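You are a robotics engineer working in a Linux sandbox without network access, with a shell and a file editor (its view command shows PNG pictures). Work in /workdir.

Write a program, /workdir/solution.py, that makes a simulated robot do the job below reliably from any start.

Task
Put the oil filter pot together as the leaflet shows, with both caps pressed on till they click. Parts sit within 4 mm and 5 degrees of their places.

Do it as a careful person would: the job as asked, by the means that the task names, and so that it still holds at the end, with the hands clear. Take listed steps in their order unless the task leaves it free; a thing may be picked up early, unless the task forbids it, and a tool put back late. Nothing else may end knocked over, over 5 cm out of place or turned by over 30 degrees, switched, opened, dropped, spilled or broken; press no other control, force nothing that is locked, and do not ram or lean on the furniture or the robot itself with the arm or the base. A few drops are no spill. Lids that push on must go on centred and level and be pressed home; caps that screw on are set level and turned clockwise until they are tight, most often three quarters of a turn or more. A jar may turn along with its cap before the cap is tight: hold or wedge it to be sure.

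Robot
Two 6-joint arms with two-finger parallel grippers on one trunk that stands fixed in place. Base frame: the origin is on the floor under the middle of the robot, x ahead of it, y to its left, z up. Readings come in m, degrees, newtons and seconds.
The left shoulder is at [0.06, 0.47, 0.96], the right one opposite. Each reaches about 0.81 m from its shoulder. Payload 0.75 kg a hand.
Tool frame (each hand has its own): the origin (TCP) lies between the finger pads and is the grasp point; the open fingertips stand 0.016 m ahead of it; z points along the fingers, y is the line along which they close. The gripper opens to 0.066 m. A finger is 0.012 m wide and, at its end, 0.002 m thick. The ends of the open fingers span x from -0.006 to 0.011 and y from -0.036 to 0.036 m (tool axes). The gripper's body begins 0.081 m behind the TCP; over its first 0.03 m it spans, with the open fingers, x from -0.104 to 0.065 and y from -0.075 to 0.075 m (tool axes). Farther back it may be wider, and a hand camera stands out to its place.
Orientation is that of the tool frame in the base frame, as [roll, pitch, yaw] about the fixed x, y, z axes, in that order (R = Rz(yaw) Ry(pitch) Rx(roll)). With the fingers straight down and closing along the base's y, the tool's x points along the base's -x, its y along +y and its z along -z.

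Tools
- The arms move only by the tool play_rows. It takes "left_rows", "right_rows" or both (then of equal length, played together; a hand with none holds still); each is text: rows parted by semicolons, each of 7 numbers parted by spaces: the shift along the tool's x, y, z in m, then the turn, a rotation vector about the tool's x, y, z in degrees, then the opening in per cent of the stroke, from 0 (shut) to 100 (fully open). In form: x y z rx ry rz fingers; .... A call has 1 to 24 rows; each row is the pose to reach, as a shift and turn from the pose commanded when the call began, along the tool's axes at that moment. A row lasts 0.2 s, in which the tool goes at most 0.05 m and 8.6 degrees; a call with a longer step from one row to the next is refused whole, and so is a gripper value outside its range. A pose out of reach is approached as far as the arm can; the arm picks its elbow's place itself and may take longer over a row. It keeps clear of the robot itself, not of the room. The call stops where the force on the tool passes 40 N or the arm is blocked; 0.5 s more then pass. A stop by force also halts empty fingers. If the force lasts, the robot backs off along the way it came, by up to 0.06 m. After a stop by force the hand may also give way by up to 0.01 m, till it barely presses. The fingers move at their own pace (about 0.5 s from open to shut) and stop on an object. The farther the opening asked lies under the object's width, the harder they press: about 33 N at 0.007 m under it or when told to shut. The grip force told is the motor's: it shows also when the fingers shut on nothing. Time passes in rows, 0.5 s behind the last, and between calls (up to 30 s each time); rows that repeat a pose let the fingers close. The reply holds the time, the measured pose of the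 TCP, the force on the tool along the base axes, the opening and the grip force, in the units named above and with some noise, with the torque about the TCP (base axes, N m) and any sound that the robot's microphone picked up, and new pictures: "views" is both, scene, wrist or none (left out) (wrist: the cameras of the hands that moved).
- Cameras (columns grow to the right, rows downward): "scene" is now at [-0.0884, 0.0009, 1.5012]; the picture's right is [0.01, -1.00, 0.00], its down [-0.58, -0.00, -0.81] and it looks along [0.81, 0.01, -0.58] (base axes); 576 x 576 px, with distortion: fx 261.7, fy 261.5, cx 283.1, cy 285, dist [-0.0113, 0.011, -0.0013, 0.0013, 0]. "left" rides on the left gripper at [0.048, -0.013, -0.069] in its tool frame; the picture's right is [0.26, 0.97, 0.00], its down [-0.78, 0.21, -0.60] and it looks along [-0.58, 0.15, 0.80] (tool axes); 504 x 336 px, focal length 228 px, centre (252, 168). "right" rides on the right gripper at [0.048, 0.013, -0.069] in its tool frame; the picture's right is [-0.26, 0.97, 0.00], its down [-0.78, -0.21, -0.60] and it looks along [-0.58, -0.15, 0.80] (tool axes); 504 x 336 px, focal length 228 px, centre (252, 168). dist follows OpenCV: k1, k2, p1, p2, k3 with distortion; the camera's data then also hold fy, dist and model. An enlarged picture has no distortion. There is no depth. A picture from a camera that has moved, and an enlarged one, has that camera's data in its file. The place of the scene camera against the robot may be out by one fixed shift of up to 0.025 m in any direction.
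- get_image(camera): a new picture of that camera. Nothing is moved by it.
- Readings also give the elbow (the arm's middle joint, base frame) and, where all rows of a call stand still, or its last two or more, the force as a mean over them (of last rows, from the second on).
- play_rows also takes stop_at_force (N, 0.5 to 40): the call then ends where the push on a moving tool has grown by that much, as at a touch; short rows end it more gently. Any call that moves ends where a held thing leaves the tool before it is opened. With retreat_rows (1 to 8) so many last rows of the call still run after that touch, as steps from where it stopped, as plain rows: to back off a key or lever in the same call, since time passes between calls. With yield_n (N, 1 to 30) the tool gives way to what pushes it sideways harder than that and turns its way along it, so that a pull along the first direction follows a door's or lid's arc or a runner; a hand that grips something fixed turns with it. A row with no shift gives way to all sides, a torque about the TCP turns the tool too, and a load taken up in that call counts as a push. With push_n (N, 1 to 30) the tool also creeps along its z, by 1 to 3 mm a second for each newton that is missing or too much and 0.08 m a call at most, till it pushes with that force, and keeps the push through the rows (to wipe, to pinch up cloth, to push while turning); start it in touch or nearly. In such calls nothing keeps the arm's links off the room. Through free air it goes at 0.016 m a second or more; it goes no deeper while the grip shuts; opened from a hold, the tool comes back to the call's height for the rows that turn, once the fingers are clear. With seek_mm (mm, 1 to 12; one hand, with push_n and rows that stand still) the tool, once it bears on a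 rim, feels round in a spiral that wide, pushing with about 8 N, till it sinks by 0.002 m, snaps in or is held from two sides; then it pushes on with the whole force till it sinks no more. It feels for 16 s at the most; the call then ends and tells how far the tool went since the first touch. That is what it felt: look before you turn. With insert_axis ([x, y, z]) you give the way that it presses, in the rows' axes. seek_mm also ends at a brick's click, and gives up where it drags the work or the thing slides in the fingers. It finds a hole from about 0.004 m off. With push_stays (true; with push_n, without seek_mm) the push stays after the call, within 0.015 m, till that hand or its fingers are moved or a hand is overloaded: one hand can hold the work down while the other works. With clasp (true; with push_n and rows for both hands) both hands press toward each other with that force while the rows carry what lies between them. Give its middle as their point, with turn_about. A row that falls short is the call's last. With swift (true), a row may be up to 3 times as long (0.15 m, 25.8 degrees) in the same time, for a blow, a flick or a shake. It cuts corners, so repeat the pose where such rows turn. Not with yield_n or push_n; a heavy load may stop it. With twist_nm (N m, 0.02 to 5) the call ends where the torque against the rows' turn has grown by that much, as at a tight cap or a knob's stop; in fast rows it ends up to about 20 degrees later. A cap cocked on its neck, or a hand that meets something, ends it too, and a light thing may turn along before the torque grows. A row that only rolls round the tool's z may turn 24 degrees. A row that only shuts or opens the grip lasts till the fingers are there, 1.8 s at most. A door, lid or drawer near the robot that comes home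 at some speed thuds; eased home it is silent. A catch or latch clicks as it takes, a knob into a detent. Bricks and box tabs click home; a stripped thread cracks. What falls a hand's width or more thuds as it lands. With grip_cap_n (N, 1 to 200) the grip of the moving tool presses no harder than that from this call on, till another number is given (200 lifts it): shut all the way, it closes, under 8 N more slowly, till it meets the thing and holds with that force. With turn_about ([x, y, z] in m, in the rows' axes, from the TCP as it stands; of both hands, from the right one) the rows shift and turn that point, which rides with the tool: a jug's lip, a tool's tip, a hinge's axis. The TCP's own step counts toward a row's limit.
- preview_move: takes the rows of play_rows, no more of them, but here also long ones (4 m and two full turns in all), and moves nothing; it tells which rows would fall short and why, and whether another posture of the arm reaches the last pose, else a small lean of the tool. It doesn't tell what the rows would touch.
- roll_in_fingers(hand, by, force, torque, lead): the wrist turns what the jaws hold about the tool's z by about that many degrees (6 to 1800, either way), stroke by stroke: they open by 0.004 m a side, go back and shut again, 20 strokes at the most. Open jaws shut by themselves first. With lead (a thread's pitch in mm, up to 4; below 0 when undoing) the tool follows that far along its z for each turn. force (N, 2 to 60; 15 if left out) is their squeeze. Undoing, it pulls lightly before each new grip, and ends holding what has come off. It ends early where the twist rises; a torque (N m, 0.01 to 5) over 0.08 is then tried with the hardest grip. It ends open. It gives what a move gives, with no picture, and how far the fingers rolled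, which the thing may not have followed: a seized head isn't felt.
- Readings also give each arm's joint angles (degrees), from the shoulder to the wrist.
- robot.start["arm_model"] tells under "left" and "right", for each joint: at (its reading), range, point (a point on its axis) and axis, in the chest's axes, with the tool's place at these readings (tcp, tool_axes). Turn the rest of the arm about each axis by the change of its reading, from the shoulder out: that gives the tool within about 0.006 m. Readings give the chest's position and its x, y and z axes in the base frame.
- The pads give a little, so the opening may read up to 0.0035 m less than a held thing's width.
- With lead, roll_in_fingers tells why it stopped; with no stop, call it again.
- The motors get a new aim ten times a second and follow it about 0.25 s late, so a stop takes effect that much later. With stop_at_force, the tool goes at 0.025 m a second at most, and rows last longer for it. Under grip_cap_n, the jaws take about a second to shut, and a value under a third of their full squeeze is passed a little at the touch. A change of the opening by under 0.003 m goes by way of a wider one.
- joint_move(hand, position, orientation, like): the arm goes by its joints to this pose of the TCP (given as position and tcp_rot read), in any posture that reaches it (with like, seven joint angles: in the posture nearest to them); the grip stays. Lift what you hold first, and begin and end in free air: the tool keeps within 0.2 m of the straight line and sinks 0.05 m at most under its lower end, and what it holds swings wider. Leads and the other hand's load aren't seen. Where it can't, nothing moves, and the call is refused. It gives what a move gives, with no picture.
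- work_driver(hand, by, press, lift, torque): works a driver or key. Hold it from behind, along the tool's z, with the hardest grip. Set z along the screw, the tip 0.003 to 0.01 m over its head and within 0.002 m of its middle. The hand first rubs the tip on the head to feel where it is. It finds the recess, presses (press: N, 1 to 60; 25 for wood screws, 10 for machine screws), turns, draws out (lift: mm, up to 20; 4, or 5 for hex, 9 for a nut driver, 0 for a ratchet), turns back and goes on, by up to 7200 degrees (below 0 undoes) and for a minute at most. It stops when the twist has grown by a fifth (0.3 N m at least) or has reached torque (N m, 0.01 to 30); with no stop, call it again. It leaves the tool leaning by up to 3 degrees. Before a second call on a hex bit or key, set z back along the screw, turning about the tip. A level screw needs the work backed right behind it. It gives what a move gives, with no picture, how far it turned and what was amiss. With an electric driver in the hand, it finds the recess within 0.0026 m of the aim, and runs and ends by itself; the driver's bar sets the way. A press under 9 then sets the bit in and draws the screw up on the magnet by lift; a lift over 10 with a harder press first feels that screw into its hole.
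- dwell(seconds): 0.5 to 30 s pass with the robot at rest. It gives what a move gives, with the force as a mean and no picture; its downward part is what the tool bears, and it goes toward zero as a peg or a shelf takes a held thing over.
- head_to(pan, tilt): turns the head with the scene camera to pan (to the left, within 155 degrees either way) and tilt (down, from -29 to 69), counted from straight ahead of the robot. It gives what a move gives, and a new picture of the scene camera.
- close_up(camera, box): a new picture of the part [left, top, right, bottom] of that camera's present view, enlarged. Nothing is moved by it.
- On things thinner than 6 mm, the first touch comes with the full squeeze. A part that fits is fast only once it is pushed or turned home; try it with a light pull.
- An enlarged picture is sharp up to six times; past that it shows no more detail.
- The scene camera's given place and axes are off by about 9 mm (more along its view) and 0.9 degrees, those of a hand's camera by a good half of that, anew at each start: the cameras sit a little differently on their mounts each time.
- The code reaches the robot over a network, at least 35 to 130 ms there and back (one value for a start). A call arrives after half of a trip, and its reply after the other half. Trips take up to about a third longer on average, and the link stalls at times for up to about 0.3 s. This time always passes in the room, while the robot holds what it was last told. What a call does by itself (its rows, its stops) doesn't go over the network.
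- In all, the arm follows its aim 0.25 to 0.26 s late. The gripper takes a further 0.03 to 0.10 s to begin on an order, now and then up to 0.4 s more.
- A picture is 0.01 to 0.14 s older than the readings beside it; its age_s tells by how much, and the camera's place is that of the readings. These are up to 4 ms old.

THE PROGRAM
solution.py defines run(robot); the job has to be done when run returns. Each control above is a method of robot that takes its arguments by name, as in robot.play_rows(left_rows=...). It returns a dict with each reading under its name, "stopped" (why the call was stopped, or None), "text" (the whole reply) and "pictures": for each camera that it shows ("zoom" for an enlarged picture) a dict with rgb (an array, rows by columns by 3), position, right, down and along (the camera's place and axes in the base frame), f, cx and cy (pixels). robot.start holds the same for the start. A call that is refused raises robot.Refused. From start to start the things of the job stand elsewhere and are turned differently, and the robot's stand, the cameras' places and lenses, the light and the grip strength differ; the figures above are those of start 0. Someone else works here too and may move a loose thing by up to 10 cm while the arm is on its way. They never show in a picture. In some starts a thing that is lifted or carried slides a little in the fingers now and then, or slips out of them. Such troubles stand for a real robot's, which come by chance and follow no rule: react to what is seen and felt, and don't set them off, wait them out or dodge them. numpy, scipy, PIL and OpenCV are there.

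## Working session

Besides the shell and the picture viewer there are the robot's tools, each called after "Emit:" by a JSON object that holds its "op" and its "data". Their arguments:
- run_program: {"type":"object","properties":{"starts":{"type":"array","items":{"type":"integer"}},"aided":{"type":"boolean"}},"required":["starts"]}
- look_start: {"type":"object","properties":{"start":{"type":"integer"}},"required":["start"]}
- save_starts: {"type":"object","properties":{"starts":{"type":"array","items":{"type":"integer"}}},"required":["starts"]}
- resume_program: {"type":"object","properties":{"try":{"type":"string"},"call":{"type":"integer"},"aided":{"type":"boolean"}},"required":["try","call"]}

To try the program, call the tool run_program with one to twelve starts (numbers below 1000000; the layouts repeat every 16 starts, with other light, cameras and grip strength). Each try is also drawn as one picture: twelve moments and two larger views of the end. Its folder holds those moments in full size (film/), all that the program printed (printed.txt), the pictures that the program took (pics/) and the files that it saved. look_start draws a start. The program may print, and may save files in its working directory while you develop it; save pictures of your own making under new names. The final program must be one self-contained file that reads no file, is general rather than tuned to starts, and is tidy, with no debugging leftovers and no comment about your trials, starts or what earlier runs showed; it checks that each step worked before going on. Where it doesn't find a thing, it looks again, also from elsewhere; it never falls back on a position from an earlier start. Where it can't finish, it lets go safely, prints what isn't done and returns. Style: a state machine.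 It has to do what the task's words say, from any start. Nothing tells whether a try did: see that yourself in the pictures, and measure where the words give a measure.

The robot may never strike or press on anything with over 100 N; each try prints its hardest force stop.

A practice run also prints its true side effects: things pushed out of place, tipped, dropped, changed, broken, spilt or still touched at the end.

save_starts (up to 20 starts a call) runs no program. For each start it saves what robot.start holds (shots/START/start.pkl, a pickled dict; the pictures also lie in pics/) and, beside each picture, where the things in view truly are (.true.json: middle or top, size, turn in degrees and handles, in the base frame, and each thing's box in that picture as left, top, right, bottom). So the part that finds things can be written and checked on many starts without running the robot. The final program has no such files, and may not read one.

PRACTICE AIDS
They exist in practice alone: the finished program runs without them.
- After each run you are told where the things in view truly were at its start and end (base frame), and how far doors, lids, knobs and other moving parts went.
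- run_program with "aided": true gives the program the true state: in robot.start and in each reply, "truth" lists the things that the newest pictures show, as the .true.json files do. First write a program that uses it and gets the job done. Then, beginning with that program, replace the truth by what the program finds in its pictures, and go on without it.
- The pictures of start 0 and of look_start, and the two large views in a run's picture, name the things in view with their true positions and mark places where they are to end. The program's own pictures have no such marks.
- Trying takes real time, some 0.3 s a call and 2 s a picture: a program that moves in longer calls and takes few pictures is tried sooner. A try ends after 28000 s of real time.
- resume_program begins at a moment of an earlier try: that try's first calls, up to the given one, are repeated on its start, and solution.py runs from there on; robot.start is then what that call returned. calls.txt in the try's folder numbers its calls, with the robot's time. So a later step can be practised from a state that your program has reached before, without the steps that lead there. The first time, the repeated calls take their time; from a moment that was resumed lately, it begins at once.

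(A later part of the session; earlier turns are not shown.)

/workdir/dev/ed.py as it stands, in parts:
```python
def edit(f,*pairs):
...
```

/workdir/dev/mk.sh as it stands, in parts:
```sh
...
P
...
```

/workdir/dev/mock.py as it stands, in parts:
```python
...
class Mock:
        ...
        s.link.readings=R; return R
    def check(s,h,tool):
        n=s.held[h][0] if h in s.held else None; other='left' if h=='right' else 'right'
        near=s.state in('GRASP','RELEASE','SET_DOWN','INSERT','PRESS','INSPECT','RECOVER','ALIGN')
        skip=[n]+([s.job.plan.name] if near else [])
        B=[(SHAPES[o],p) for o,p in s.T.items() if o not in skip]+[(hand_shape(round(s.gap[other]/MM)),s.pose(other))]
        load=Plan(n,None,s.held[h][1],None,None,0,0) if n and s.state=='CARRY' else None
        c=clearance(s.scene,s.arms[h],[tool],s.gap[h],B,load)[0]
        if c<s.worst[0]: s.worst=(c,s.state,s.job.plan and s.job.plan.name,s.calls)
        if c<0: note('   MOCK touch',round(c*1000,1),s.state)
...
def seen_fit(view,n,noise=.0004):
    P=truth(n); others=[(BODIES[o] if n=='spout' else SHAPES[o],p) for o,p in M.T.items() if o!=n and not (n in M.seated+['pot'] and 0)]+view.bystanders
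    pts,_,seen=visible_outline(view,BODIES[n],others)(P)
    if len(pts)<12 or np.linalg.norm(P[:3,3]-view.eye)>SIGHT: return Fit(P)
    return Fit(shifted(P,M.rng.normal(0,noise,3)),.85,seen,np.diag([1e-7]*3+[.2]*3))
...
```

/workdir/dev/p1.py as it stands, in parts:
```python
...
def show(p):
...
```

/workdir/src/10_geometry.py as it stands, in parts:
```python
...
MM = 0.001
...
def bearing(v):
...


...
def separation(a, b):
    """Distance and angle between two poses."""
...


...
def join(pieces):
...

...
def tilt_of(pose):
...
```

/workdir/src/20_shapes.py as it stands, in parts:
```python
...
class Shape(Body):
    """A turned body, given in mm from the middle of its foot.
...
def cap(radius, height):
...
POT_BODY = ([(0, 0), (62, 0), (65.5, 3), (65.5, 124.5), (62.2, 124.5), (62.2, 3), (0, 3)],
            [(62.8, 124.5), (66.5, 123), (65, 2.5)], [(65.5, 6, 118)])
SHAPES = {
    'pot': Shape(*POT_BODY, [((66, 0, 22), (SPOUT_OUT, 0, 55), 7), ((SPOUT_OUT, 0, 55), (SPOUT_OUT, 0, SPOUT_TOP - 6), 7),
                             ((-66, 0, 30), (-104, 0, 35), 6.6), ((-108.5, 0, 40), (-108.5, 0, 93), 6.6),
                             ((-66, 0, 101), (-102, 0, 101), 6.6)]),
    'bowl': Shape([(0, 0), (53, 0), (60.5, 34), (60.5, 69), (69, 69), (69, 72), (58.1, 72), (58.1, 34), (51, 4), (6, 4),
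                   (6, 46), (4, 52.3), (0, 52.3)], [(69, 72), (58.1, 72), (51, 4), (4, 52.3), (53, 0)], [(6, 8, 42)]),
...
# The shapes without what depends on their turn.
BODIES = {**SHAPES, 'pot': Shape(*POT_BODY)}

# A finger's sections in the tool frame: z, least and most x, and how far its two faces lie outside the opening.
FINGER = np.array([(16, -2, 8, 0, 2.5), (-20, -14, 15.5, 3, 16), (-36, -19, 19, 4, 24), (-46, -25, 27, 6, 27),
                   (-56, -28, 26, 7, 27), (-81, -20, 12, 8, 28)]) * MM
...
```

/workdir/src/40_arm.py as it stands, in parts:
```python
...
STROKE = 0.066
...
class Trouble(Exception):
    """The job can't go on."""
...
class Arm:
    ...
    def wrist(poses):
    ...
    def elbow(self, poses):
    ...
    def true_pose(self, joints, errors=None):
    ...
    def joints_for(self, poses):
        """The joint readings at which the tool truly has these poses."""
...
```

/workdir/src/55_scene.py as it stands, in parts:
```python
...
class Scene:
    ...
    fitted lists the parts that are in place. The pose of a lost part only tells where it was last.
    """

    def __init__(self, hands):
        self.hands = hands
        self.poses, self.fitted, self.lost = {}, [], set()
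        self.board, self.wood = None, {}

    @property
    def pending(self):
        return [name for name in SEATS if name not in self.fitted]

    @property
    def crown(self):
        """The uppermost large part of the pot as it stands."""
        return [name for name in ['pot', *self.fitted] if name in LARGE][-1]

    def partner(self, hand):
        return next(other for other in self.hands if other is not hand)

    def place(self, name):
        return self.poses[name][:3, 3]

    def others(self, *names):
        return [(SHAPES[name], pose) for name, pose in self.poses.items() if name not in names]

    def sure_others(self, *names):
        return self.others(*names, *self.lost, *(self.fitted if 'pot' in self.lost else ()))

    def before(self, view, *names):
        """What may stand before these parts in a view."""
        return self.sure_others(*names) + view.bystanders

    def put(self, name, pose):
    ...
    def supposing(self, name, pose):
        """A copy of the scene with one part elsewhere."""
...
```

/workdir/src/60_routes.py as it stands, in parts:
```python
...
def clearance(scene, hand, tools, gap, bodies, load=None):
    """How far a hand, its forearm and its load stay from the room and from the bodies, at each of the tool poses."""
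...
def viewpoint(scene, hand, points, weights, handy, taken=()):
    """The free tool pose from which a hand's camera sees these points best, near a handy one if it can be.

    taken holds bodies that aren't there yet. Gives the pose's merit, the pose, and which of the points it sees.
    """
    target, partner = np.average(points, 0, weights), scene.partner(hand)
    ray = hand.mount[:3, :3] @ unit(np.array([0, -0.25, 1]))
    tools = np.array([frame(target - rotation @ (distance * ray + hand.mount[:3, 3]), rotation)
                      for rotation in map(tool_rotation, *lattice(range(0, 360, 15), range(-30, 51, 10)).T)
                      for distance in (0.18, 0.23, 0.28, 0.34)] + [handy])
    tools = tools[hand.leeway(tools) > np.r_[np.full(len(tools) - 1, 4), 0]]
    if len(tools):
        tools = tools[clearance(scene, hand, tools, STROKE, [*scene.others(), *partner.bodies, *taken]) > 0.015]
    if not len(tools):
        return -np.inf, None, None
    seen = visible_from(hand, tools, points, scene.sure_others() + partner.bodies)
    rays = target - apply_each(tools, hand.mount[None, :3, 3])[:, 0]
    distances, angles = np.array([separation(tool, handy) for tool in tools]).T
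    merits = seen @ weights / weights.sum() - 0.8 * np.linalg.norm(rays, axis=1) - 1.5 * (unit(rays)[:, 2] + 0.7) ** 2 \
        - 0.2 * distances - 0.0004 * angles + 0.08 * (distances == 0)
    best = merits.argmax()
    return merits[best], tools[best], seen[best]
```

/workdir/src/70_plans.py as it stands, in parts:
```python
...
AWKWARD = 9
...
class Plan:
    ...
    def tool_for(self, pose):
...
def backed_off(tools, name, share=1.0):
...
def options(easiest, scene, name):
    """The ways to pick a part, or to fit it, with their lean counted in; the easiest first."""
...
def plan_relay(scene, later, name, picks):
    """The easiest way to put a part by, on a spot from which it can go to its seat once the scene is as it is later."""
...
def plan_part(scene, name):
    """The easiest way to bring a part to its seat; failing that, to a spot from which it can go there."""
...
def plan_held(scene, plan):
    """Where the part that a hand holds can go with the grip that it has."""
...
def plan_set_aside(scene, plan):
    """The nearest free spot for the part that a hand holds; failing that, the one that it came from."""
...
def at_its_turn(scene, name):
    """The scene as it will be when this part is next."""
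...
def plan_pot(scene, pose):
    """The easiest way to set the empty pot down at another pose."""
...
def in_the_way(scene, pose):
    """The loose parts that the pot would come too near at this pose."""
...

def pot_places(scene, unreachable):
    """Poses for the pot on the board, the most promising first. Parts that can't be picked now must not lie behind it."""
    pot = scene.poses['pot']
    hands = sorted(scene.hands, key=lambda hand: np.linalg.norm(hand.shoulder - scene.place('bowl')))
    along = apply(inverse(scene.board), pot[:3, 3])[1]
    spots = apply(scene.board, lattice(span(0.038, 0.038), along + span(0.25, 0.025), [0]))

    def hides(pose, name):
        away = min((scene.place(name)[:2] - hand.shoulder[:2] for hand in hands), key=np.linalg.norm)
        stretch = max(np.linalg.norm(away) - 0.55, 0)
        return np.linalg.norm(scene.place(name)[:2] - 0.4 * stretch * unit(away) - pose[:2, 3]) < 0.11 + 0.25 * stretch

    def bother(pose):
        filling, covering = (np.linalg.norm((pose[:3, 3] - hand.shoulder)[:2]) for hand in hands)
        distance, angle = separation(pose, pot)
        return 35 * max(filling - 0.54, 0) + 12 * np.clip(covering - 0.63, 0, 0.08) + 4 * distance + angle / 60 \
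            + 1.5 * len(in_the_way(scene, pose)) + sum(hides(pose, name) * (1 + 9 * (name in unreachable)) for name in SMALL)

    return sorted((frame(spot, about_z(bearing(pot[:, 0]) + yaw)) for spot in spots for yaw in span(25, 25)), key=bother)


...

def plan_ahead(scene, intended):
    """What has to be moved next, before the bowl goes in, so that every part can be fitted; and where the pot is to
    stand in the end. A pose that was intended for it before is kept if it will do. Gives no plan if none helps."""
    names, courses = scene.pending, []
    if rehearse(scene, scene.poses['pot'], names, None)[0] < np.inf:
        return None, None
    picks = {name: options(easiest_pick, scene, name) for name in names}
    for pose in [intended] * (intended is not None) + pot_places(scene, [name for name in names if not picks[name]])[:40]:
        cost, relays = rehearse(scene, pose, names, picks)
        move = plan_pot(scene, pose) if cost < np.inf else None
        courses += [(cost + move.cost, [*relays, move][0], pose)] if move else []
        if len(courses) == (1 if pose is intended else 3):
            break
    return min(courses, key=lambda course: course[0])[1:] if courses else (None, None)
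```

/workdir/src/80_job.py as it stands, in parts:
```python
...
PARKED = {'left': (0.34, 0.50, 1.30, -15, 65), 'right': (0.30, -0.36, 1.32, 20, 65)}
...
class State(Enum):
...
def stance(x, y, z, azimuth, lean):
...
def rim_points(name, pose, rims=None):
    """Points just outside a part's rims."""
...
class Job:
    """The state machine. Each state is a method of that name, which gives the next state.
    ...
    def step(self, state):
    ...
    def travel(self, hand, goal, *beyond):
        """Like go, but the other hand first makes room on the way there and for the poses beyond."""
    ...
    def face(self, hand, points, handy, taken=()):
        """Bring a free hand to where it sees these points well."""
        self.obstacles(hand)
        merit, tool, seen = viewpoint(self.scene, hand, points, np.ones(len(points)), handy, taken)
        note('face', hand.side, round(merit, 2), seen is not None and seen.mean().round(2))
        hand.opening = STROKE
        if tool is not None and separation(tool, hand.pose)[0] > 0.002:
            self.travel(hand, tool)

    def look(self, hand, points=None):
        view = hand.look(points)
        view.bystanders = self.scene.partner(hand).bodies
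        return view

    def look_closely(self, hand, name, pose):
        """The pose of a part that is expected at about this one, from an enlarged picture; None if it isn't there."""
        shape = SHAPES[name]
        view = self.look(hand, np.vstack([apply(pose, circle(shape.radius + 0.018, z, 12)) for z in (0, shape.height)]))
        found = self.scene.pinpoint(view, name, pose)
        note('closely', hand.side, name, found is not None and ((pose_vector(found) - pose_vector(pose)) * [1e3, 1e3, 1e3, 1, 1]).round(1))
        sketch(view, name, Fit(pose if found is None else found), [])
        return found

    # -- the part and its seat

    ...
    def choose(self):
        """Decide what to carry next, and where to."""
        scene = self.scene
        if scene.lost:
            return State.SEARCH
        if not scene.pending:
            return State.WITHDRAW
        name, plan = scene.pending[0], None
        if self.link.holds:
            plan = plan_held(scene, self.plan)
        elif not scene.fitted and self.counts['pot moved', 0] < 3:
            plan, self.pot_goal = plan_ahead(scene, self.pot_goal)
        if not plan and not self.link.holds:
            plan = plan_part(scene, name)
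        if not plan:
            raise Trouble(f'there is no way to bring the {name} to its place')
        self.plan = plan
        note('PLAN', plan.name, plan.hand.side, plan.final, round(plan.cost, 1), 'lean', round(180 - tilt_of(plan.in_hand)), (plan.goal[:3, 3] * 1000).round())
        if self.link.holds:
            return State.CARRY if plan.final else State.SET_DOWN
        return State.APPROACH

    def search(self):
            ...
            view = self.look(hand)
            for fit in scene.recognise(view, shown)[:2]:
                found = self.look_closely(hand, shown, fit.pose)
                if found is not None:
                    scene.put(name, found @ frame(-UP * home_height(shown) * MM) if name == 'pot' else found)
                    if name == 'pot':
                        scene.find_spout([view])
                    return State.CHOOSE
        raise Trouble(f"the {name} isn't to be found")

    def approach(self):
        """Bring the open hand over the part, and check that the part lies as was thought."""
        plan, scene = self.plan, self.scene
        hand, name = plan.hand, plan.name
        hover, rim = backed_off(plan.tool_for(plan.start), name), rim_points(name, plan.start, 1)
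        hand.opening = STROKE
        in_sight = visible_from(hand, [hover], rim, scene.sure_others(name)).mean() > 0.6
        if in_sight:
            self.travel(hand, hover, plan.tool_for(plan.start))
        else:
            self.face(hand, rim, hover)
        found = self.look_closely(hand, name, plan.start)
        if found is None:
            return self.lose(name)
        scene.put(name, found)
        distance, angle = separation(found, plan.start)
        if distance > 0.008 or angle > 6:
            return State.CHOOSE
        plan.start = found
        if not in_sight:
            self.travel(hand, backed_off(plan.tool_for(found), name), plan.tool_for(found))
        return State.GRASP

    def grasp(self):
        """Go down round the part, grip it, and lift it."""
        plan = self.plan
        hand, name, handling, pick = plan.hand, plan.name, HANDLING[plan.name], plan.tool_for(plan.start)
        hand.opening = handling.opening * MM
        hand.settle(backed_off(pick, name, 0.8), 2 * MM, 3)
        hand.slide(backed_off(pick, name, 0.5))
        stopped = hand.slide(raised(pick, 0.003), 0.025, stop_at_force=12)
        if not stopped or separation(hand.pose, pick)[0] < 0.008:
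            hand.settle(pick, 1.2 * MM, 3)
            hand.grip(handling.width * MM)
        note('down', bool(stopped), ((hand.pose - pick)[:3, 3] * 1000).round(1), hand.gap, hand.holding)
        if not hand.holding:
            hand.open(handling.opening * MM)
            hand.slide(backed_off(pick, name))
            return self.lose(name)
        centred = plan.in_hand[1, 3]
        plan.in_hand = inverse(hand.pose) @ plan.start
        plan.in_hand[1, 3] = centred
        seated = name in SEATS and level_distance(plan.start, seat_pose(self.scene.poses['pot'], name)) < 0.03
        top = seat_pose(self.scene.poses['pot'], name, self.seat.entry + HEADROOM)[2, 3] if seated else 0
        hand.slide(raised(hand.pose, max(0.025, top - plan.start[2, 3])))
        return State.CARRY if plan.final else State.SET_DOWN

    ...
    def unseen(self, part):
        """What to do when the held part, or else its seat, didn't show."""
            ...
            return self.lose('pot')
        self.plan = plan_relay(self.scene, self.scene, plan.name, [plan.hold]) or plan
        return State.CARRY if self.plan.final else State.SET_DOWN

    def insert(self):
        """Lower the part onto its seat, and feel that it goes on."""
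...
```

```bash
cd /workdir/dev; export OMP_NUM_THREADS=1 OPENBLAS_NUM_THREADS=1; cat p1.py | head -20; cat > /tmp/d1.py <<'E'
import sys; sys.path.insert(0,'/workdir/dev')
import mock; from mock import *
for k in (11,2):
    M=mock.M=Mock(k); h=M.arms['right']
    a=h.joints; b=h.joints_for(stance(*PARKED['right'])); print(a.round(),b.round(),M.board[:3,3])
    for s in np.linspace(0,1,11):
        t=h.true_pose(a+s*(b-a))
        print(round(s,1),t[:3,3].round(3),h.elbow(t).round(2),h.wrist(t).round(2),(clearance(M.scene,h,[t],STROKE,[])*1000).round(), (clearance(M.scene,h,[t],STROKE,M.scene.others())*1000).round())
E
python3 /tmp/d1.py
```

```text
from cover import *
class Rb: start=load('008_start9')[0]['r']
def scene_of(k):
    link=Link(Rb); H=[Hand(link,s) for s in('left','right')]; S=Scene(H); Ly=layout(k); S.board=Ly.pop('board'); S.poses=Ly
    if 'clamp cap' not in Ly: Ly['clamp cap']=shifted(Ly['pot'],(.1,.02,0))
    return S
def show(p):
    if p is None: return 'NONE'
    lean=angle_between(p.in_hand[:3,2],-UP)*np.sign(p.in_hand[0,2]*-1)
    return '%s%s %d c%.1f'%(p.hand.side[0],'' if p.final else ' RELAY',round(lean),p.cost)+(' z%d'%round((p.goal[2,3]-BOARD_Z)*1000) if SEATS.get(p.name) and SEATS[p.name].release and p.final else '')
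if __name__=='__main__':
  for k in map(int,sys.argv[1:]):
    S=scene_of(k); t0=time.time(); out=[]
    for n in SEATS:
        out.append(n[:5]+': '+show(plan_part(S,n))); S.fit(n)
    print(k,' | '.join(out),'%.0fs'%(time.time()-t0),flush=True)
[ -0. -19.  91.  -0. 109.  -0.] [ 35. -42.  95. -15.  63.  13.] [0.388 0.119 0.926]
0.0 [ 0.301 -0.471  1.157] [ 0.02 -0.47  1.26] [ 0.3  -0.47  1.36] [-21.] [-21.]
0.1 [ 0.308 -0.461  1.166] [ 0.01 -0.47  1.26] [ 0.29 -0.46  1.36] [-26.] [-26.]
0.2 [ 0.314 -0.45   1.176] [-0.01 -0.48  1.26] [ 0.27 -0.44  1.37] [-27.] [-27.]
0.3 [ 0.319 -0.439  1.189] [-0.02 -0.48  1.26] [ 0.25 -0.43  1.38] [-17.] [-17.]
0.4 [ 0.323 -0.427  1.203] [-0.03 -0.49  1.25] [ 0.24 -0.43  1.38] [-3.] [-3.]
0.5 [ 0.325 -0.415  1.219] [-0.04 -0.5   1.25] [ 0.22 -0.42  1.39] [13.] [13.]
0.6 [ 0.324 -0.403  1.237] [-0.04 -0.51  1.24] [ 0.2  -0.42  1.39] [32.] [32.]
0.7 [ 0.322 -0.391  1.256] [-0.05 -0.52  1.24] [ 0.18 -0.42  1.4 ] [40.] [40.]
0.8 [ 0.317 -0.38   1.276] [-0.06 -0.53  1.24] [ 0.16 -0.42  1.4 ] [40.] [40.]
0.9 [ 0.31  -0.369  1.298] [-0.06 -0.54  1.23] [ 0.15 -0.42  1.4 ] [40.] [40.]
1.0 [ 0.3  -0.36  1.32] [-0.07 -0.56  1.22] [ 0.13 -0.42  1.4 ] [40.] [40.]
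[ -0. -19.  91.  -0. 109.  -0.] [ 35. -42.  95. -15.  63.  13.] [0.393 0.08  0.926]
0.0 [ 0.301 -0.471  1.157] [ 0.02 -0.47  1.26] [ 0.3  -0.47  1.36] [-18.] [-18.]
0.1 [ 0.308 -0.461  1.166] [ 0.01 -0.47  1.26] [ 0.29 -0.46  1.36] [-22.] [-22.]
0.2 [ 0.314 -0.45   1.176] [-0.01 -0.48  1.26] [ 0.27 -0.44  1.37] [-24.] [-24.]
0.3 [ 0.319 -0.439  1.189] [-0.02 -0.48  1.26] [ 0.25 -0.43  1.38] [-14.] [-14.]
0.4 [ 0.323 -0.427  1.203] [-0.03 -0.49  1.25] [ 0.24 -0.43  1.38] [1.] [1.]
0.5 [ 0.325 -0.415  1.219] [-0.04 -0.5   1.25] [ 0.22 -0.42  1.39] [17.] [17.]
0.6 [ 0.324 -0.403  1.237] [-0.04 -0.51  1.24] [ 0.2  -0.42  1.39] [35.] [35.]
0.7 [ 0.322 -0.391  1.256] [-0.05 -0.52  1.24] [ 0.18 -0.42  1.4 ] [40.] [40.]
0.8 [ 0.317 -0.38   1.276] [-0.06 -0.53  1.24] [ 0.16 -0.42  1.4 ] [40.] [40.]
0.9 [ 0.31  -0.369  1.298] [-0.06 -0.54  1.23] [ 0.15 -0.42  1.4 ] [40.] [40.]
1.0 [ 0.3  -0.36  1.32] [-0.07 -0.56  1.22] [ 0.13 -0.42  1.4 ] [40.] [40.]
```

```bash
cd /workdir/dev; export OMP_NUM_THREADS=1 OPENBLAS_NUM_THREADS=1; sed -i "s/    def check(s,h,tool):/    def check(s,h,tool):\n        if s.state=='CALIBRATE': return/" mock.py; cat > /tmp/d2.py <<'E'
import sys; sys.path.insert(0,'/workdir/dev')
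import mock; from mock import *
from p1 import show
M=mock.M=Mock(0); job=M.job=Job(M); st=State.CALIBRATE
while st is not State.CHOOSE: M.state=st.name; st=job.step(st)
S=job.scene
print(S.board[:3,3], bearing(S.poses['pot'][:,0]))
for n in S.poses: print(n,S.place(n).round(3),round(tilt_of(S.poses[n])),M.T[n][:3,3].round(3),round(tilt_of(M.T[n])))
picks={n:options(easiest_pick,S,n) for n in S.pending}
for n in picks: print(n,[(o.hand.side[0],round(o.cost,1)) for o in picks[n][:4]])
for n in S.pending: print(n, show(plan_part(at_its_turn(S,n),n)))
for pose in pot_places(S,[n for n in picks if not picks[n]])[:12]:
    out=[]
    for n in S.pending:
        later=at_its_turn(S.supposing('pot',pose),n); p=plan_part(later,n); r=plan_relay(S,later,n,picks[n]) if not(p and p.cost<AWKWARD) else None
        out.append(show(p)+('/'+show(r) if r else ''))
    print(pose[:2,3].round(3),round(bearing(pose[:,0])),in_the_way(S,pose),' | '.join(out),show(plan_pot(S,pose)),flush=True)
E
python3 /tmp/d2.py
```

```text
[ 0.495 -0.03   0.926] 89.49743340798281
pot [ 0.51  -0.03   0.926] 0 [ 0.51  -0.03   0.926] 0
bowl [0.511 0.417 0.926] 0 [0.512 0.418 0.926] 0
strainer [ 0.488 -0.263  0.926] 0 [ 0.487 -0.264  0.926] 0
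lid [ 0.532 -0.43   0.926] 0 [ 0.532 -0.431  0.926] 0
support disc [0.462 0.206 0.926] 0 [0.463 0.207 0.926] 0
felt ring [0.605 0.266 0.922] 18 [0.605 0.266 0.922] 18
cartridge [0.426 0.288 0.925] 0 [0.426 0.288 0.926] 0
clamp cap [0.621 0.096 0.913] 0 [0.622 0.096 0.914] 0
spout cap [0.382 0.11  0.914] 0 [0.383 0.111 0.914] 0
bowl [('l', 0.3), ('l', 0.3), ('l', 0.3), ('l', 0.4)]
support disc [('l', 1.0), ('l', 1.0), ('l', 1.0), ('l', 1.1)]
felt ring [('l', 2.7), ('l', 3.1), ('l', 3.3), ('l', 4.0)]
cartridge [('l', 1.4), ('l', 1.4), ('l', 1.5), ('l', 1.5)]
clamp cap [('l', 22.1), ('l', 25.9), ('l', 28.5), ('l', 34.1)]
strainer [('r', 0.6), ('r', 0.6), ('r', 0.7), ('r', 0.7)]
lid [('r', 0.7), ('r', 0.7), ('r', 0.8), ('r', 0.8)]
spout cap [('l', 1.0), ('l', 1.0), ('l', 1.1), ('l', 1.2)]
bowl NONE
support disc l RELAY -25 c14.8
felt ring l RELAY 30 c14.8
cartridge l RELAY -25 c11.7
clamp cap l RELAY 35 c28.3
strainer r 40 c3.5
lid r 45 c4.5
spout cap l 30 c2.9
[0.457 0.02 ] 89 [] l -30 c18.0/l RELAY 5 c18.4 | l 30 c7.1 z100 | l 30 c5.8 z100 | l 30 c5.4 z100 | l 30 c9.6/l RELAY 35 c25.6 | r 40 c3.5 | r 45 c4.5 | l -25 c3.1 r RELAY 35 c3.6
[0.457 0.02 ] 64 [] l -30 c22.1/l RELAY 5 c22.5 | l 30 c7.1 z100 | l 30 c5.8 z100 | l 30 c5.4 z100 | NONE/l RELAY 35 c25.6 | r 40 c3.5 | r 45 c4.5 | l -25 c3.2 r RELAY 35 c3.6
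[0.457 0.02 ] 114 [] l -30 c22.1/l RELAY 5 c22.5 | l 30 c7.1 z100 | l 30 c5.8 z100 | l 30 c5.4 z100 | l 30 c9.6/l RELAY 35 c25.6 | r 40 c3.5 | r 45 c4.5 | l 35 c3.8 r RELAY 35 c3.6
[ 0.457 -0.005] 89 [] NONE | l 30 c8.7 z100 | l 30 c7.4 z100 | l 35 c6.3 z100 | l 35 c6.1 | r 35 c2.9 | r 40 c3.7 | l -20 c2.2 r RELAY 30 c3.3
[0.457 0.045] 89 [] l 30 c5.8 | l 25 c5.2 z98 | l 30 c5.8 z100 | l 25 c4.7 z96 | NONE/l RELAY 35 c24.7 | r 45 c4.3 | r 50 c5.4 | l 45 c4.9 r RELAY 35 c4.4
[ 0.457 -0.005] 64 [] NONE | l 30 c8.7 z100 | l 30 c7.4 z100 | l 35 c6.3 z100 | NONE/l RELAY 35 c26.7 | r 35 c3.0 | r 40 c3.7 | l 30 c2.9 r RELAY 35 c3.6
[ 0.457 -0.005] 114 [] NONE | l 30 c8.7 z100 | l 30 c7.4 z100 | l 35 c6.3 z100 | l 35 c6.1 | r 35 c3.0 | r 40 c3.7 | l 35 c3.5 r RELAY 30 c3.3
[0.457 0.045] 64 [] l 30 c5.7 | l 25 c5.2 z98 | l 30 c5.8 z100 | l 25 c4.7 z96 | NONE/l RELAY 35 c24.7 | r 45 c4.3 | r 50 c5.4 | l 45 c4.9 r RELAY 35 c5.0
[0.457 0.045] 114 [] l 30 c5.7 | l 25 c5.2 z98 | l 30 c5.8 z100 | l 25 c4.7 z96 | NONE/l RELAY 35 c24.7 | r 45 c4.3 | r 50 c5.4 | l 45 c4.9 r RELAY 35 c4.4
[ 0.457 -0.03 ] 89 [] NONE | l 35 c12.0 z100/l RELAY 0 c13.5 | l 35 c11.7 z100/l RELAY 30 c15.1 | l 35 c8.1 z100 | l 35 c6.4 | r 30 c2.8 | r 35 c3.1 | l 20 c2.4 r RELAY 30 c3.3
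[0.495 0.095] 89 [] l 30 c4.9 | l 30 c7.1 z100 | l 30 c5.8 z100 | l 25 c4.7 z96 | NONE/l RELAY 35 c24.7 | r RELAY 10 c4.5 | r RELAY 10 c5.6 | l -20 c2.6 l RELAY 40 c6.4
[ 0.495 -0.005] 89 [] NONE | l 35 c12.9 z100/l RELAY 0 c14.4 | l 35 c12.6 z100/l RELAY 30 c16.0 | l 35 c12.4 z100/l RELAY 0 c14.4 | l RELAY 30 c17.6/l RELAY 35 c30.2 | r 40 c4.1 | r 45 c4.6 | l 25 c2.2 r RELAY 35 c3.6
```

```bash
cd /workdir/dev; cat ed.py; python3 - <<'E'
from ed import edit
edit('20_shapes.py',("""BODIES = {**SHAPES, 'pot': Shape(*POT_BODY)}
""","""BODIES = {**SHAPES, 'pot': Shape(*POT_BODY)}
# The room that a part may take up once it has been moved.
ROAMING = {name: cap(shape.extent / MM + 100, shape.height / MM) for name, shape in SHAPES.items()}
"""))
edit('55_scene.py',("    def others(self, *names):","    def before(self","""    @property
    def unsure(self):
        return self.lost.union(self.fitted if 'pot' in self.lost else ())

    def others(self, *names):
        return [((ROAMING if name in self.unsure else SHAPES)[name], pose)
                for name, pose in self.poses.items() if name not in names]

    def sure_others(self, *names):
        return self.others(*names, *self.unsure)

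"""))
edit('60_routes.py',("(0.18, 0.23, 0.28, 0.34)","(0.18, 0.23, 0.28, 0.34, 0.44)"))
edit('70_plans.py',("def plan_ahead(scene","    names, courses",'''def plan_clearing(scene, names, places):
    """A move of the pot to one of these places, after which one of these parts is easy to pick."""
    for pose, name in product(places, names):
        picks = [] if in_the_way(scene, pose) else options(easiest_pick, scene.supposing('pot', pose), name)
        move = plan_pot(scene, pose) if picks and picks[0].cost < AWKWARD else None
        if move and move.cost < AWKWARD:
            return move
    return None


def plan_ahead(scene, intended):
    """What has to be moved next, before the bowl goes in, so that every part can be fitted; and where the pot is to
    stand in the end. A pose that was intended for it before is kept if it will do. Gives no plan if none helps."""
'''),
("""    for pose in [intended] * (intended is not None) + pot_places(scene, [name for name in names if not picks[name]])[:40]:
""","""    boxed_in = [name for name in names if not picks[name] or picks[name][0].cost > AWKWARD]
    places = pot_places(scene, boxed_in)[:40]
    for pose in [intended] * (intended is not None) + places:
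"""),
("if courses else (None, None)","if courses else (plan_clearing(scene, boxed_in, places), None)"),
("def pot_places(scene, unreachable):","def pot_places(scene, boxed_in):"),("(name in unreachable)","(name in boxed_in)"),
("Parts that can't be picked now must not lie behind it.","Parts that are hard to pick must not lie behind it."))
edit('80_job.py',("self.counts['pot moved', 0] < 3","self.counts['pot moved', 0] < 4"),
("""        raise Trouble(f"the {name} isn't to be found")
""","""        if not self.link.holds:
            raise Trouble(f"the {name} isn't to be found")
        self.plan = plan_set_aside(scene, self.plan)
        return State.SET_DOWN
"""),
("        hover, rim = backed_off(plan.tool_for(plan.start), name)","    def grasp(self)","""        hand.opening = STROKE
        self.travel(hand, backed_off(plan.tool_for(plan.start), name), plan.tool_for(plan.start))
        found = self.look_closely(hand, name, plan.start)
        if found is None:
            scene.lost.add(name)
            self.face(hand, rim_points(name, plan.start, 1), hand.pose)
            found = self.look_closely(hand, name, plan.start)
        if found is None:
            return State.SEARCH
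        scene.put(name, found)
        distance, angle = separation(found, plan.start)
        if distance > 0.008 or angle > 6:
            return State.CHOOSE
        plan.start, pick = found, plan.tool_for(found)
        if separation(hand.pose, backed_off(pick, name))[0] > 0.02:
            self.travel(hand, backed_off(pick, name), pick)
        return State.GRASP

"""))
E
sed -i 's/np.linalg.norm(P\[:3,3\]-view.eye)>SIGHT: return/np.linalg.norm(P[:3,3]-view.eye)>(SIGHT if noise>.0005 else .75): return/' mock.py
grep -n "def approach" -A26 ../src/80_job.py
export OMP_NUM_THREADS=1 OPENBLAS_NUM_THREADS=1
(timeout 550 python3 mock.py 0 11:1 1:2 2:1 3:2 4:1 5:2 6:1 7:2 > /tmp/ma.txt 2>&1 &  timeout 550 python3 mock.py 13 8:1 9:2 10:1 12:2 14:1 15:2  > /tmp/mb.txt 2>&1; wait); cat /tmp/ma.txt /tmp/mb.txt
```

```text
def edit(f,*pairs):
    f='/workdir/src/'+f if not f.startswith('/') else f; s=open(f).read()
    for p in pairs:
        if len(p)==2: assert p[0] in s,p[0]; s=s.replace(p[0],p[1],1)
        else: i=s.index(p[0]); j=s.index(p[1],i) if p[1] else len(s); s=s[:i]+p[2]+s[j:]
    open(f,'w').write(s)
288:    def approach(self):
289-        """Bring the open hand over the part, and check that the part lies as was thought."""
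290-        plan, scene = self.plan, self.scene
291-        hand, name = plan.hand, plan.name
292-        hand.opening = STROKE
293-        self.travel(hand, backed_off(plan.tool_for(plan.start), name), plan.tool_for(plan.start))
294-        found = self.look_closely(hand, name, plan.start)
295-        if found is None:
296-            scene.lost.add(name)
297-            self.face(hand, rim_points(name, plan.start, 1), hand.pose)
298-            found = self.look_closely(hand, name, plan.start)
299-        if found is None:
300-            return State.SEARCH
301-        scene.put(name, found)
302-        distance, angle = separation(found, plan.start)
303-        if distance > 0.008 or angle > 6:
304-            return State.CHOOSE
305-        plan.start, pick = found, plan.tool_for(found)
306-        if separation(hand.pose, backed_off(pick, name))[0] > 0.02:
307-            self.travel(hand, backed_off(pick, name), pick)
308-        return State.GRASP
309-
310-    def grasp(self):
311-        """Go down round the part, grip it, and lift it."""
312-        plan = self.plan
313-        hand, name, handling, pick = plan.hand, plan.name, HANDLING[plan.name], plan.tool_for(plan.start)
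314-        hand.opening = handling.opening * MM
0 0 {} OK sim 410s calls 202 pics 65 cpu 46 worst -3.4 ('CARRY', 'lid', 174) searches 1
11 1 {'strainer': 'slip', 'support disc': 'slip', 'felt ring': 'slip'} OK sim 350s calls 174 pics 67 cpu 9 worst 4.4 ('RELEASE', 'felt ring', 74) searches 3
1 2 {'support disc': 'slip', 'spout cap': 'slide', 'lid': 'slip', 'pot': 'move2', 'after': 6} OK sim 339s calls 172 pics 75 cpu 14 worst 2.7 ('RELEASE', 'felt ring', 76) searches 4
2 1 {'clamp cap': 'slide', 'felt ring': 'move', 'support disc': 'move'} OK sim 297s calls 142 pics 67 cpu 8 worst 1.1 ('RELEASE', 'clamp cap', 86) searches 2
3 2 {'support disc': 'move', 'spout cap': 'slip', 'strainer': 'move', 'pot': 'move2', 'after': 4} OK sim 333s calls 171 pics 77 cpu 9 worst 1.0 ('CARRY', 'clamp cap', 76) searches 4
4 1 {'strainer': 'move', 'clamp cap': 'move', 'felt ring': 'move'} OK sim 435s calls 211 pics 80 cpu 29 worst 3.5 ('GRASP', 'cartridge', 88) searches 4
5 2 {'lid': 'slide', 'clamp cap': 'slide', 'cartridge': 'move', 'pot': 'move2', 'after': 0} OK sim 387s calls 190 pics 78 cpu 19 worst 2.0 ('INSERT', 'clamp cap', 131) searches 4
6 1 {'lid': 'move', 'spout cap': 'slide', 'cartridge': 'slip'} OK sim 324s calls 161 pics 71 cpu 8 worst 1.5 ('RELEASE', 'clamp cap', 92) searches 3
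7 2 {'bowl': 'slide', 'felt ring': 'slide', 'support disc': 'slip', 'pot': 'move2', 'after': 5} FAIL Trouble: there is no way to bring the bowl to its place.
Not done: bowl, support disc, felt ring, cartridge, clamp cap, strainer, lid, spout cap not in place.
 sim 96s calls 42 pics 19 cpu 6 worst -1.3 ('GIVE_UP', 'bowl', 39) searches 1
13 0 {} OK sim 417s calls 218 pics 70 cpu 57 worst 3.7 ('SET_DOWN', 'felt ring', 45) searches 1
8 1 {'spout cap': 'move', 'bowl': 'move', 'strainer': 'slip'} OK sim 340s calls 168 pics 75 cpu 14 worst 2.0 ('RELEASE', 'support disc', 58) searches 4
9 2 {'spout cap': 'slide', 'clamp cap': 'slide', 'support disc': 'move', 'pot': 'move2', 'after': 6} OK sim 367s calls 176 pics 77 cpu 18 worst -2.7 ('CARRY', 'lid', 144) searches 4
10 1 {'strainer': 'slide', 'cartridge': 'slide', 'lid': 'slip'} OK sim 353s calls 179 pics 71 cpu 30 worst 0.0 ('RELEASE', 'support disc', 65) searches 2
12 2 {'clamp cap': 'slip', 'lid': 'move', 'bowl': 'slide', 'pot': 'move2', 'after': 4} OK sim 308s calls 151 pics 73 cpu 8 worst 1.0 ('CARRY', 'clamp cap', 87) searches 3
14 1 {'strainer': 'slip', 'spout cap': 'slip', 'bowl': 'slide'} OK sim 334s calls 173 pics 74 cpu 13 worst 3.6 ('RELEASE', 'felt ring', 68) searches 3
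15 2 {'support disc': 'slide', 'lid': 'slide', 'strainer': 'slide', 'pot': 'move2', 'after': 2} FAIL Trouble: there is no way to bring the clamp cap to its place.
Not done: clamp cap, strainer, lid, spout cap not in place.
 sim 241s calls 115 pics 43 cpu 18 worst -1.5 ('CARRY', 'felt ring', 81) searches 2
```

```bash
cd /workdir/dev; python3 - <<'E'
from ed import edit
edit('80_job.py',("            plan = plan_held(scene, self.plan)\n","            plan = plan_held(scene, self.plan) or plan_set_aside(scene, self.plan)\n"),
("        if not plan and not self.link.holds:\n            plan = plan_part(scene, name)\n","        plan = plan or plan_part(scene, name)\n"),
("plan_relay(self.scene, self.scene, plan.name, [plan.hold]) or plan\n        return State.CARRY if self.plan.final else State.SET_DOWN","plan_relay(self.scene, self.scene, plan.name, [plan.hold]) or plan_set_aside(self.scene, plan)\n        return State.SET_DOWN"))
E
./mk.sh
```

```text
(no output)
```

Emit:
{"op": "run_program", "data": {"starts": [11]}}

```text
start 11: the program ran to its end; ended at 367 s after 250 calls; force stops 0; side effects: none; picture: runs/017_start11/film.png
truly, at the start (base frame, m): oil filter pot middle [0.403, 0.116, 0.988], turned -90.0 degrees; filter bowl middle [0.337, 0.531, 0.962], turned -3.0 degrees; support disc middle [0.428, 0.299, 0.93], turned 149.0 degrees; felt filter ring middle [0.438, 0.384, 0.931], turned -90.0 degrees; charcoal cartridge middle [0.338, 0.384, 0.935], turned -90.0 degrees; mesh strainer middle [0.387, -0.099, 0.941], turned -90.0 degrees; oil pot lid middle [0.386, -0.271, 0.951], turned -90.0 degrees; clamp cap middle [0.523, 0.408, 0.921], turned -98.0 degrees; spout cap middle [0.276, 0.296, 0.923], turned 2.0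 degrees; oil pot leaflet middle [0.41, -0.628, 1.047], turned -87.0 degrees; oil pot board middle [0.388, 0.119, 0.92], turned -90.0 degrees; sheet of paper towel middle [0.605, -0.46, 0.914], its own corners [[0.53, -0.32, 0.914], [0.53, -0.6, 0.914], [0.68, -0.6, 0.914], [0.68, -0.32, 0.915]], 100% lying open; tongs middle [0.6, 0.245, 0.929], turned -86.0 degrees; deep fryer heat dial middle [0.698, -0.565, 1.004], turned to 270.0 degrees (shut 270.0, open 0.0); corner drawer middle [0.477, -0.609, 0.772], slid to 0.0 (shut 0.0, open 0.38)
truly, at the end (base frame, m): oil filter pot middle [0.403, 0.116, 0.988], turned -90.0 degrees; filter bowl middle [0.403, 0.117, 1.018], turned -46.0 degrees; felt filter ring middle [0.404, 0.116, 1.0], turned -11.0 degrees; charcoal cartridge middle [0.338, 0.384, 0.935], turned -90.0 degrees; mesh strainer middle [0.387, -0.099, 0.941], turned -90.0 degrees; oil pot lid middle [0.386, -0.271, 0.951], turned -90.0 degrees; clamp cap middle [0.523, 0.408, 0.921], turned -98.0 degrees; spout cap middle [0.276, 0.296, 0.923], turned 2.0 degrees; oil pot leaflet middle [0.41, -0.628, 1.047], turned -87.0 degrees
truly, parts that move: deep fryer heat dial turns from 270 (shut) to 0 (open) degrees: 270 at the start, 270 to 270 on the way, 270 at the end; corner drawer slides from 0 (shut) to 380 (open) mm: 0 at the start, 0 to 0 on the way, 0 at the end; utensil drawer slides from 0 (shut) to 380 (open) mm: 0 at the start, 0 to 0 on the way, 0 at the end; middle drawer slides from 0 (shut) to 380 (open) mm: 0 at the start, 0 to 0 on the way, 0 at the end
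Trouble: the step CHOOSE did not work in 24 tries.
Not done: cartridge, clamp cap, strainer, lid, spout cap not in place.
```

```bash
cd /workdir; cut -c1-220 runs/017_start11/notes.txt | head -230
```

```text
0 == CALIBRATE 0s cpu 1
6 == SURVEY 14s cpu 1
25 votes support disc 4 1.36
25 votes felt ring 4 1.2
25 votes cartridge 4 1.15
25 votes clamp cap 4 1.22
25 votes spout cap 9 0.16
25 {'strainer': [390.0, -106.0, 926.0], 'pot': [407.0, 111.0, 926.0], 'lid': [387.0, -278.0, 926.0], 'bowl': [345.0, 522.0, 926.0], 'support disc': [436.0, 289.0, 925.0], 'felt ring': [446.0, 374.0, 925.0], 'cartridge': 
25 == CHOOSE 81s cpu 25
25 == SEARCH 81s cpu 25
25 search spout cap left 0.68 0.88 [0.33 0.28 0.94]
25 go left 1 21
29 closely left spout cap [-0.6  1.8 -0.3 -0.  -0.1]
29 == CHOOSE 116s cpu 26
29 PLAN bowl left True 1.2 lean 10 [407. 111. 982.]
29 == APPROACH 117s cpu 27
29 go left 1 10
32 closely left bowl False
32 face left 0.77 1.0
32 go left 1 5
34 closely left bowl False
34 == SEARCH 134s cpu 28
34 search bowl left 0.79 0.81 [0.39 0.49 1.  ]
36 closely left bowl [ 0.1  0.  -0.1 -0.   0. ]
36 == CHOOSE 140s cpu 29
36 PLAN bowl left True 1.2 lean 10 [407. 111. 982.]
36 == APPROACH 141s cpu 30
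36 go left 1 10
38 closely left bowl [ 0.5  2.2  0.   0.1 -0.1]
38 == GRASP 147s cpu 30
45 down False [ 0.9  0.2 -0.1] 0.0111 True
46 == CARRY 163s cpu 31
46 go left 2 3
47 face right 0.32 0.68
47 go right 1 5
48 == ALIGN 177s cpu 31
49    left bowl sup 0.76 seen 0.29 [-0.1  0.2  0.3 -0.2 -0.1]
49    left pot sup 0.00 seen 0.00 [0. 0. 0. 0. 0.]
50    right bowl sup 0.73 seen 0.73 [-1.9  1.6  4.1 -0.2 -0.2]
50    right pot sup 0.65 seen 0.64 [-2.3  0.2  2.8 -0.2  0.3]
50 measured [0, 0, 1] [-0.5  0.5  0. ] 142.1 1.5
53    left bowl sup 0.74 seen 0.30 [-0.1 -0.1 -0.   0.   0.1]
53    left pot sup 0.00 seen 0.00 [0. 0. 0. 0. 0.]
54    right bowl sup 0.75 seen 0.71 [-1.3  1.7  4.2  0.1 -0.1]
54    right pot sup 0.69 seen 0.61 [-1.8  1.4  4.   0.  -0.1]
54 measured [0, 0, 1] [-0.5 -0.9  0. ] 130.1 0.0
54 == INSERT 191s cpu 32
55 inserted False 54.5 52.5 [5.7, -6.1, 2.0] [-0.7 -1.9  0. ] False
55 == RELEASE 205s cpu 32
57 == INSPECT 212s cpu 32
59    left bowl sup 0.87 seen 0.68 [ 1.1 -0.1 -0.3 -0.4 -0. ]
59    left pot sup 0.00 seen 0.00 [0. 0. 0. 0. 0.]
60    right bowl sup 0.84 seen 0.85 [ 0.6  3.2  3.4  0.2 -0.4]
60    right pot sup 0.67 seen 0.11 [-1.8  1.1  0.  -0.8  1.2]
60 measured [0, 0] [-1.1  0.1  0. ] 55.3 0.3
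60 SITS bowl True False
60 == CHOOSE 216s cpu 33
60 PLAN support disc left True 3.7 lean 5 [ 406.  109. 1012.]
60 == APPROACH 217s cpu 33
60 go left 2 7
62 closely left support disc [-2.2  2.5 -0.2  0.8  2.1]
62 == GRASP 224s cpu 34
67 down False [ 0.8 -0.4 -0.7] 0.0529 True
68 == CARRY 238s cpu 34
68 go left 3 0
69 == ALIGN 245s cpu 34
70    left support disc sup 0.79 seen 0.86 [-0.   0.4 -0.3 -0.3 -0.2]
70    left bowl sup 0.88 seen 0.47 [ 0.8  1.1 -1.7 -0.2  0.4]
70 measured [0, 1] [-2.4  0.3  0. ] 129.9 1.3
73 nudged [ 1.7 -0.4 -0. ] 113.2
74 nudged [ 0.5 -0.2 -0. ] 113.5
75    left support disc sup 0.81 seen 0.85 [-0.2  0.2  0.   0.2  0.2]
75    left bowl sup 0.88 seen 0.45 [-0.1  0.1 -0.3 -0.1  0.1]
75 measured [0, 1] [ 0.8 -0.2 -0. ] 113.8 0.3
75 == INSERT 257s cpu 34
76 inserted True 100.1 88.5 [-0.3, 0.9, -2.0] [-0.3  0.3  0. ] False
77 inserted True 94.0 88.5 [3.3, -3.6, 1.7] [-1.2  1.1  0. ] False
78 inserted False 85.9 88.5 [5.9, -6.7, 2.5] [-0.3  0.   0. ] False
78 == RELEASE 265s cpu 34
80 == INSPECT 269s cpu 34
82    left support disc sup 0.90 seen 0.63 [ 0.2 -0.9 -0.  -0.6  0.3]
82    left bowl sup 0.87 seen 0.68 [ 0.6 -1.3  0.3  0.  -0. ]
82 measured [0, 1] [ 0.4 -0.4 -0. ] 59.2 0.7
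82 SITS support disc True False
82 == CHOOSE 271s cpu 35
82 PLAN felt ring left True 3.4 lean 5 [ 407.  109. 1012.]
82 == APPROACH 271s cpu 35
82 go left 3 4
84 closely left felt ring [-2.6  2.3  0.8 -0.8  1.6]
84 == GRASP 280s cpu 35
89 down False [ 0.1 -0.7 -1.1] 0.0518 True
90 == CARRY 291s cpu 35
90 go left 3 8
92 == ALIGN 301s cpu 35
93    left felt ring sup 0.80 seen 0.83 [-0.1  0.8  0.6 -0.5  0.7]
93    left bowl sup 0.89 seen 0.45 [ 0.6  0.5 -1.9 -0.2  0.5]
93 measured [0, 1] [-0.4  1.7 -0. ] 132.5 0.3
96 nudged [ 2.4 -0.7 -0. ] 114.0
97 nudged [ 1.1  1.5 -0. ] 113.1
98 nudged [ 0.2  0.2 -0. ] 113.1
99    left felt ring sup 0.81 seen 0.81 [ 0.2 -0.2  0.3 -0.  -0.1]
99    left bowl sup 0.90 seen 0.43 [-0.1 -0.  -0.2 -0.1  0.1]
99 measured [0, 1] [ 0.   0.4 -0. ] 113.6 0.4
99 == INSERT 316s cpu 36
100 inserted False 90.1 88.6 [5.1, -6.6, 2.3] [-1.5  0.9  0. ] False
100 == RELEASE 320s cpu 36
102 == INSPECT 324s cpu 36
104    left felt ring sup 0.96 seen 0.63 [ 1.3 -1.7  0.1 -0.2 -0.2]
104    left bowl sup 0.91 seen 0.67 [ 0.7 -0.9  0.4  0.  -0. ]
104 measured [0, 1] [-0.6  0.8  0. ] 68.2 0.3
104 SITS felt ring True False
104 == CHOOSE 328s cpu 36
104 PLAN cartridge left True 2.9 lean 5 [ 408.  108. 1010.]
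104 == APPROACH 328s cpu 37
104 go left 2 4
106 closely left cartridge False
106 face left 0.92 1.0
107 closely left cartridge False
107 == SEARCH 337s cpu 37
107 search cartridge left 0.67 0.81 [0.38 0.37 0.95]
107 go left 1 11
110 closely left cartridge [ 1.4  1.6  2.1  0.6 -0.4]
110 == CHOOSE 343s cpu 38
110 PLAN cartridge left True 2.9 lean 5 [ 408.  108. 1016.]
110 == APPROACH 343s cpu 38
110 go left 1 12
112 closely left cartridge False
112 face left 0.88 1.0
113 closely left cartridge False
113 == SEARCH 350s cpu 39
113 search cartridge left 0.67 0.81 [0.38 0.37 0.95]
113 go left 1 14
116 closely left cartridge [ 1.1  1.3  1.6  0.4 -0.3]
116 == CHOOSE 356s cpu 40
116 PLAN cartridge left True 2.9 lean 5 [ 408.  108. 1016.]
116 == APPROACH 356s cpu 40
116 go left 1 12
118 closely left cartridge False
118 face left 0.88 1.0
119 closely left cartridge False
119 == SEARCH 363s cpu 41
119 search cartridge left 0.67 0.81 [0.38 0.37 0.95]
119 go left 1 14
122 closely left cartridge [ 1.1  1.2  1.5  0.6 -0.2]
122 == CHOOSE 372s cpu 42
122 PLAN cartridge left True 2.9 lean 5 [ 408.  108. 1016.]
122 == APPROACH 372s cpu 42
122 go left 1 12
124 closely left cartridge False
124 face left 0.88 1.0
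125 closely left cartridge False
125 == SEARCH 378s cpu 43
125 search cartridge left 0.67 0.81 [0.38 0.37 0.95]
125 go left 1 15
128 closely left cartridge [ 1.4  1.5  1.8  0.4 -0.6]
128 == CHOOSE 384s cpu 44
128 PLAN cartridge left True 2.9 lean 5 [ 408.  108. 1016.]
128 == APPROACH 384s cpu 44
128 go left 1 12
130 closely left cartridge False
130 face left 0.89 1.0
131 closely left cartridge False
131 == SEARCH 391s cpu 44
131 search cartridge left 0.67 0.81 [0.38 0.37 0.95]
131 go left 1 12
134 closely left cartridge [ 1.   1.2  1.6  0.6 -0.1]
134 == CHOOSE 405s cpu 45
134 PLAN cartridge left True 2.9 lean 5 [ 408.  108. 1016.]
134 == APPROACH 405s cpu 46
134 go left 1 12
136 closely left cartridge False
136 face left 0.88 1.0
137 closely left cartridge False
137 == SEARCH 410s cpu 46
137 search cartridge left 0.67 0.81 [0.38 0.37 0.95]
137 go left 1 15
140 closely left cartridge [ 1.3  1.4  1.7  0.4 -0.2]
140 == CHOOSE 416s cpu 47
140 PLAN cartridge left True 2.9 lean 5 [ 408.  108. 1016.]
140 == APPROACH 416s cpu 47
140 go left 1 12
142 closely left cartridge False
142 face left 0.88 1.0
143 closely left cartridge False
143 == SEARCH 421s cpu 48
143 search cartridge left 0.67 0.81 [0.38 0.37 0.95]
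143 go left 1 14
146 closely left cartridge [ 0.9  1.   1.3  0.3 -0.2]
146 == CHOOSE 427s cpu 49
146 PLAN cartridge left True 2.9 lean 5 [ 408.  108. 1016.]
146 == APPROACH 427s cpu 49
146 go left 1 12
148 closely left cartridge False
148 face left 0.88 1.0
149 closely left cartridge False
149 == SEARCH 432s cpu 50
149 search cartridge left 0.67 0.81 [0.38 0.37 0.95]
149 go left 1 16
152 closely left cartridge [ 1.   1.2  1.5  0.6 -0.2]
152 == CHOOSE 438s cpu 51
152 PLAN cartridge left True 2.9 lean 5 [ 408.  108. 1016.]
152 == APPROACH 438s cpu 51
152 go left 1 12
154 closely left cartridge False
154 face left 0.88 1.0
155 closely left cartridge False
155 == SEARCH 444s cpu 51
155 search cartridge left 0.67 0.81 [0.38 0.37 0.95]
155 go left 1 14
158 closely left cartridge [ 1.2  1.4  1.7  0.6 -0.4]
158 == CHOOSE 449s cpu 53
158 PLAN cartridge left True 2.9 lean 5 [ 408.  108. 1016.]
158 == APPROACH 449s cpu 53
158 go left 1 12
160 closely left cartridge False
160 face left 0.88 1.0
161 closely left cartridge False
161 == SEARCH 454s cpu 53
161 search cartridge left 0.67 0.81 [0.38 0.37 0.95]
161 go left 1 14
164 closely left cartridge [ 1.1  1.2  1.5  0.6 -0. ]
164 == CHOOSE 460s cpu 54
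164 PLAN cartridge left True 2.9 lean 5 [ 408.  108. 1016.]
164 == APPROACH 460s cpu 55
164 go left 1 12
166 closely left cartridge False
166 face left 0.88 1.0
167 closely left cartridge False
167 == SEARCH 466s cpu 55
167 search cartridge left 0.67 0.81 [0.38 0.37 0.95]
```

```bash
cd /workdir/dev; cat sk.py; cat off.py; python3 sk.py 017 27 38 3 640; cp /tmp/a.png /tmp/b.png;  python3 sk.py 017 104 112 3 640
```

```text
# sk.py RUN FROM TO [cols width]: pictures of a run with the fitted outlines
from lib import *
d=glob.glob(f'/workdir/runs/{sys.argv[1]}*')[0]; L=load(sys.argv[1]); K=pickle.load(open(d+'/sketches.pkl','rb')); first=pickle.load(open(d+'/snaps.pkl','rb'))[0][0]
ims=[]; pick=[int(x) for x in sys.argv[2].split(',')] if ',' in sys.argv[2] else range(int(sys.argv[2]),int(sys.argv[3])+1)
for i,e in enumerate(L):
    if i+first in pick and i:
        for p in e['r']['pictures'].values():
            im=cv2.resize(p['rgb'],None,fx=2,fy=2,interpolation=cv2.INTER_CUBIC)
            for n,k in enumerate([k for k in K if k[0]==i]):
                for u in (k[2]+.5)*2-.5: cv2.circle(im,(int(u[0]*16),int(u[1]*16)),26,[(0,255,0),(0,255,255),(255,0,255)][n%3],-1,cv2.LINE_AA,4)
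            cv2.putText(im,f"{i+first} {e['kw']['camera']} {e['tag']}",(5,36),0,1.2,(255,255,0),3); ims.append(im)
cols=int(sys.argv[4]) if len(sys.argv)>4 else 4
sv('/tmp/a.png',tile(ims,cols,int(sys.argv[5]) if len(sys.argv)>5 else 450)); print(len(ims))
# offline: rebuild the job at a snapshot and the view of a call
from lib import *
exec(open('/workdir/dev/devrun.py').read().split('def run(robot)')[0])
def note(*a): print(*a)
def sketch(*a): pass
class Stub:
    pass
def at(run,call):
    d=glob.glob(f'/workdir/runs/{run}*')[0]; L=load(run); S=_pickle.load(open(d+'/snaps.pkl','rb')); first=S[0][0]
    s=[s for s in S if s[0]<call][-1]; r=Stub(); r.start=[e['r'] for e in L[:call-first+1] if 'left_position' in e['r']][-1]
    job=_restore(r,s[2]); e=L[call-first]; view=None
    if e['r']['pictures']:
        h=[h for h in job.hands if h.side==e['kw']['camera']][0]
        view=h.view_of(list(e['r']['pictures'].values())[0],h.gap); view.bystanders=job.scene.partner(h).bodies
    return job,view
7
6
```

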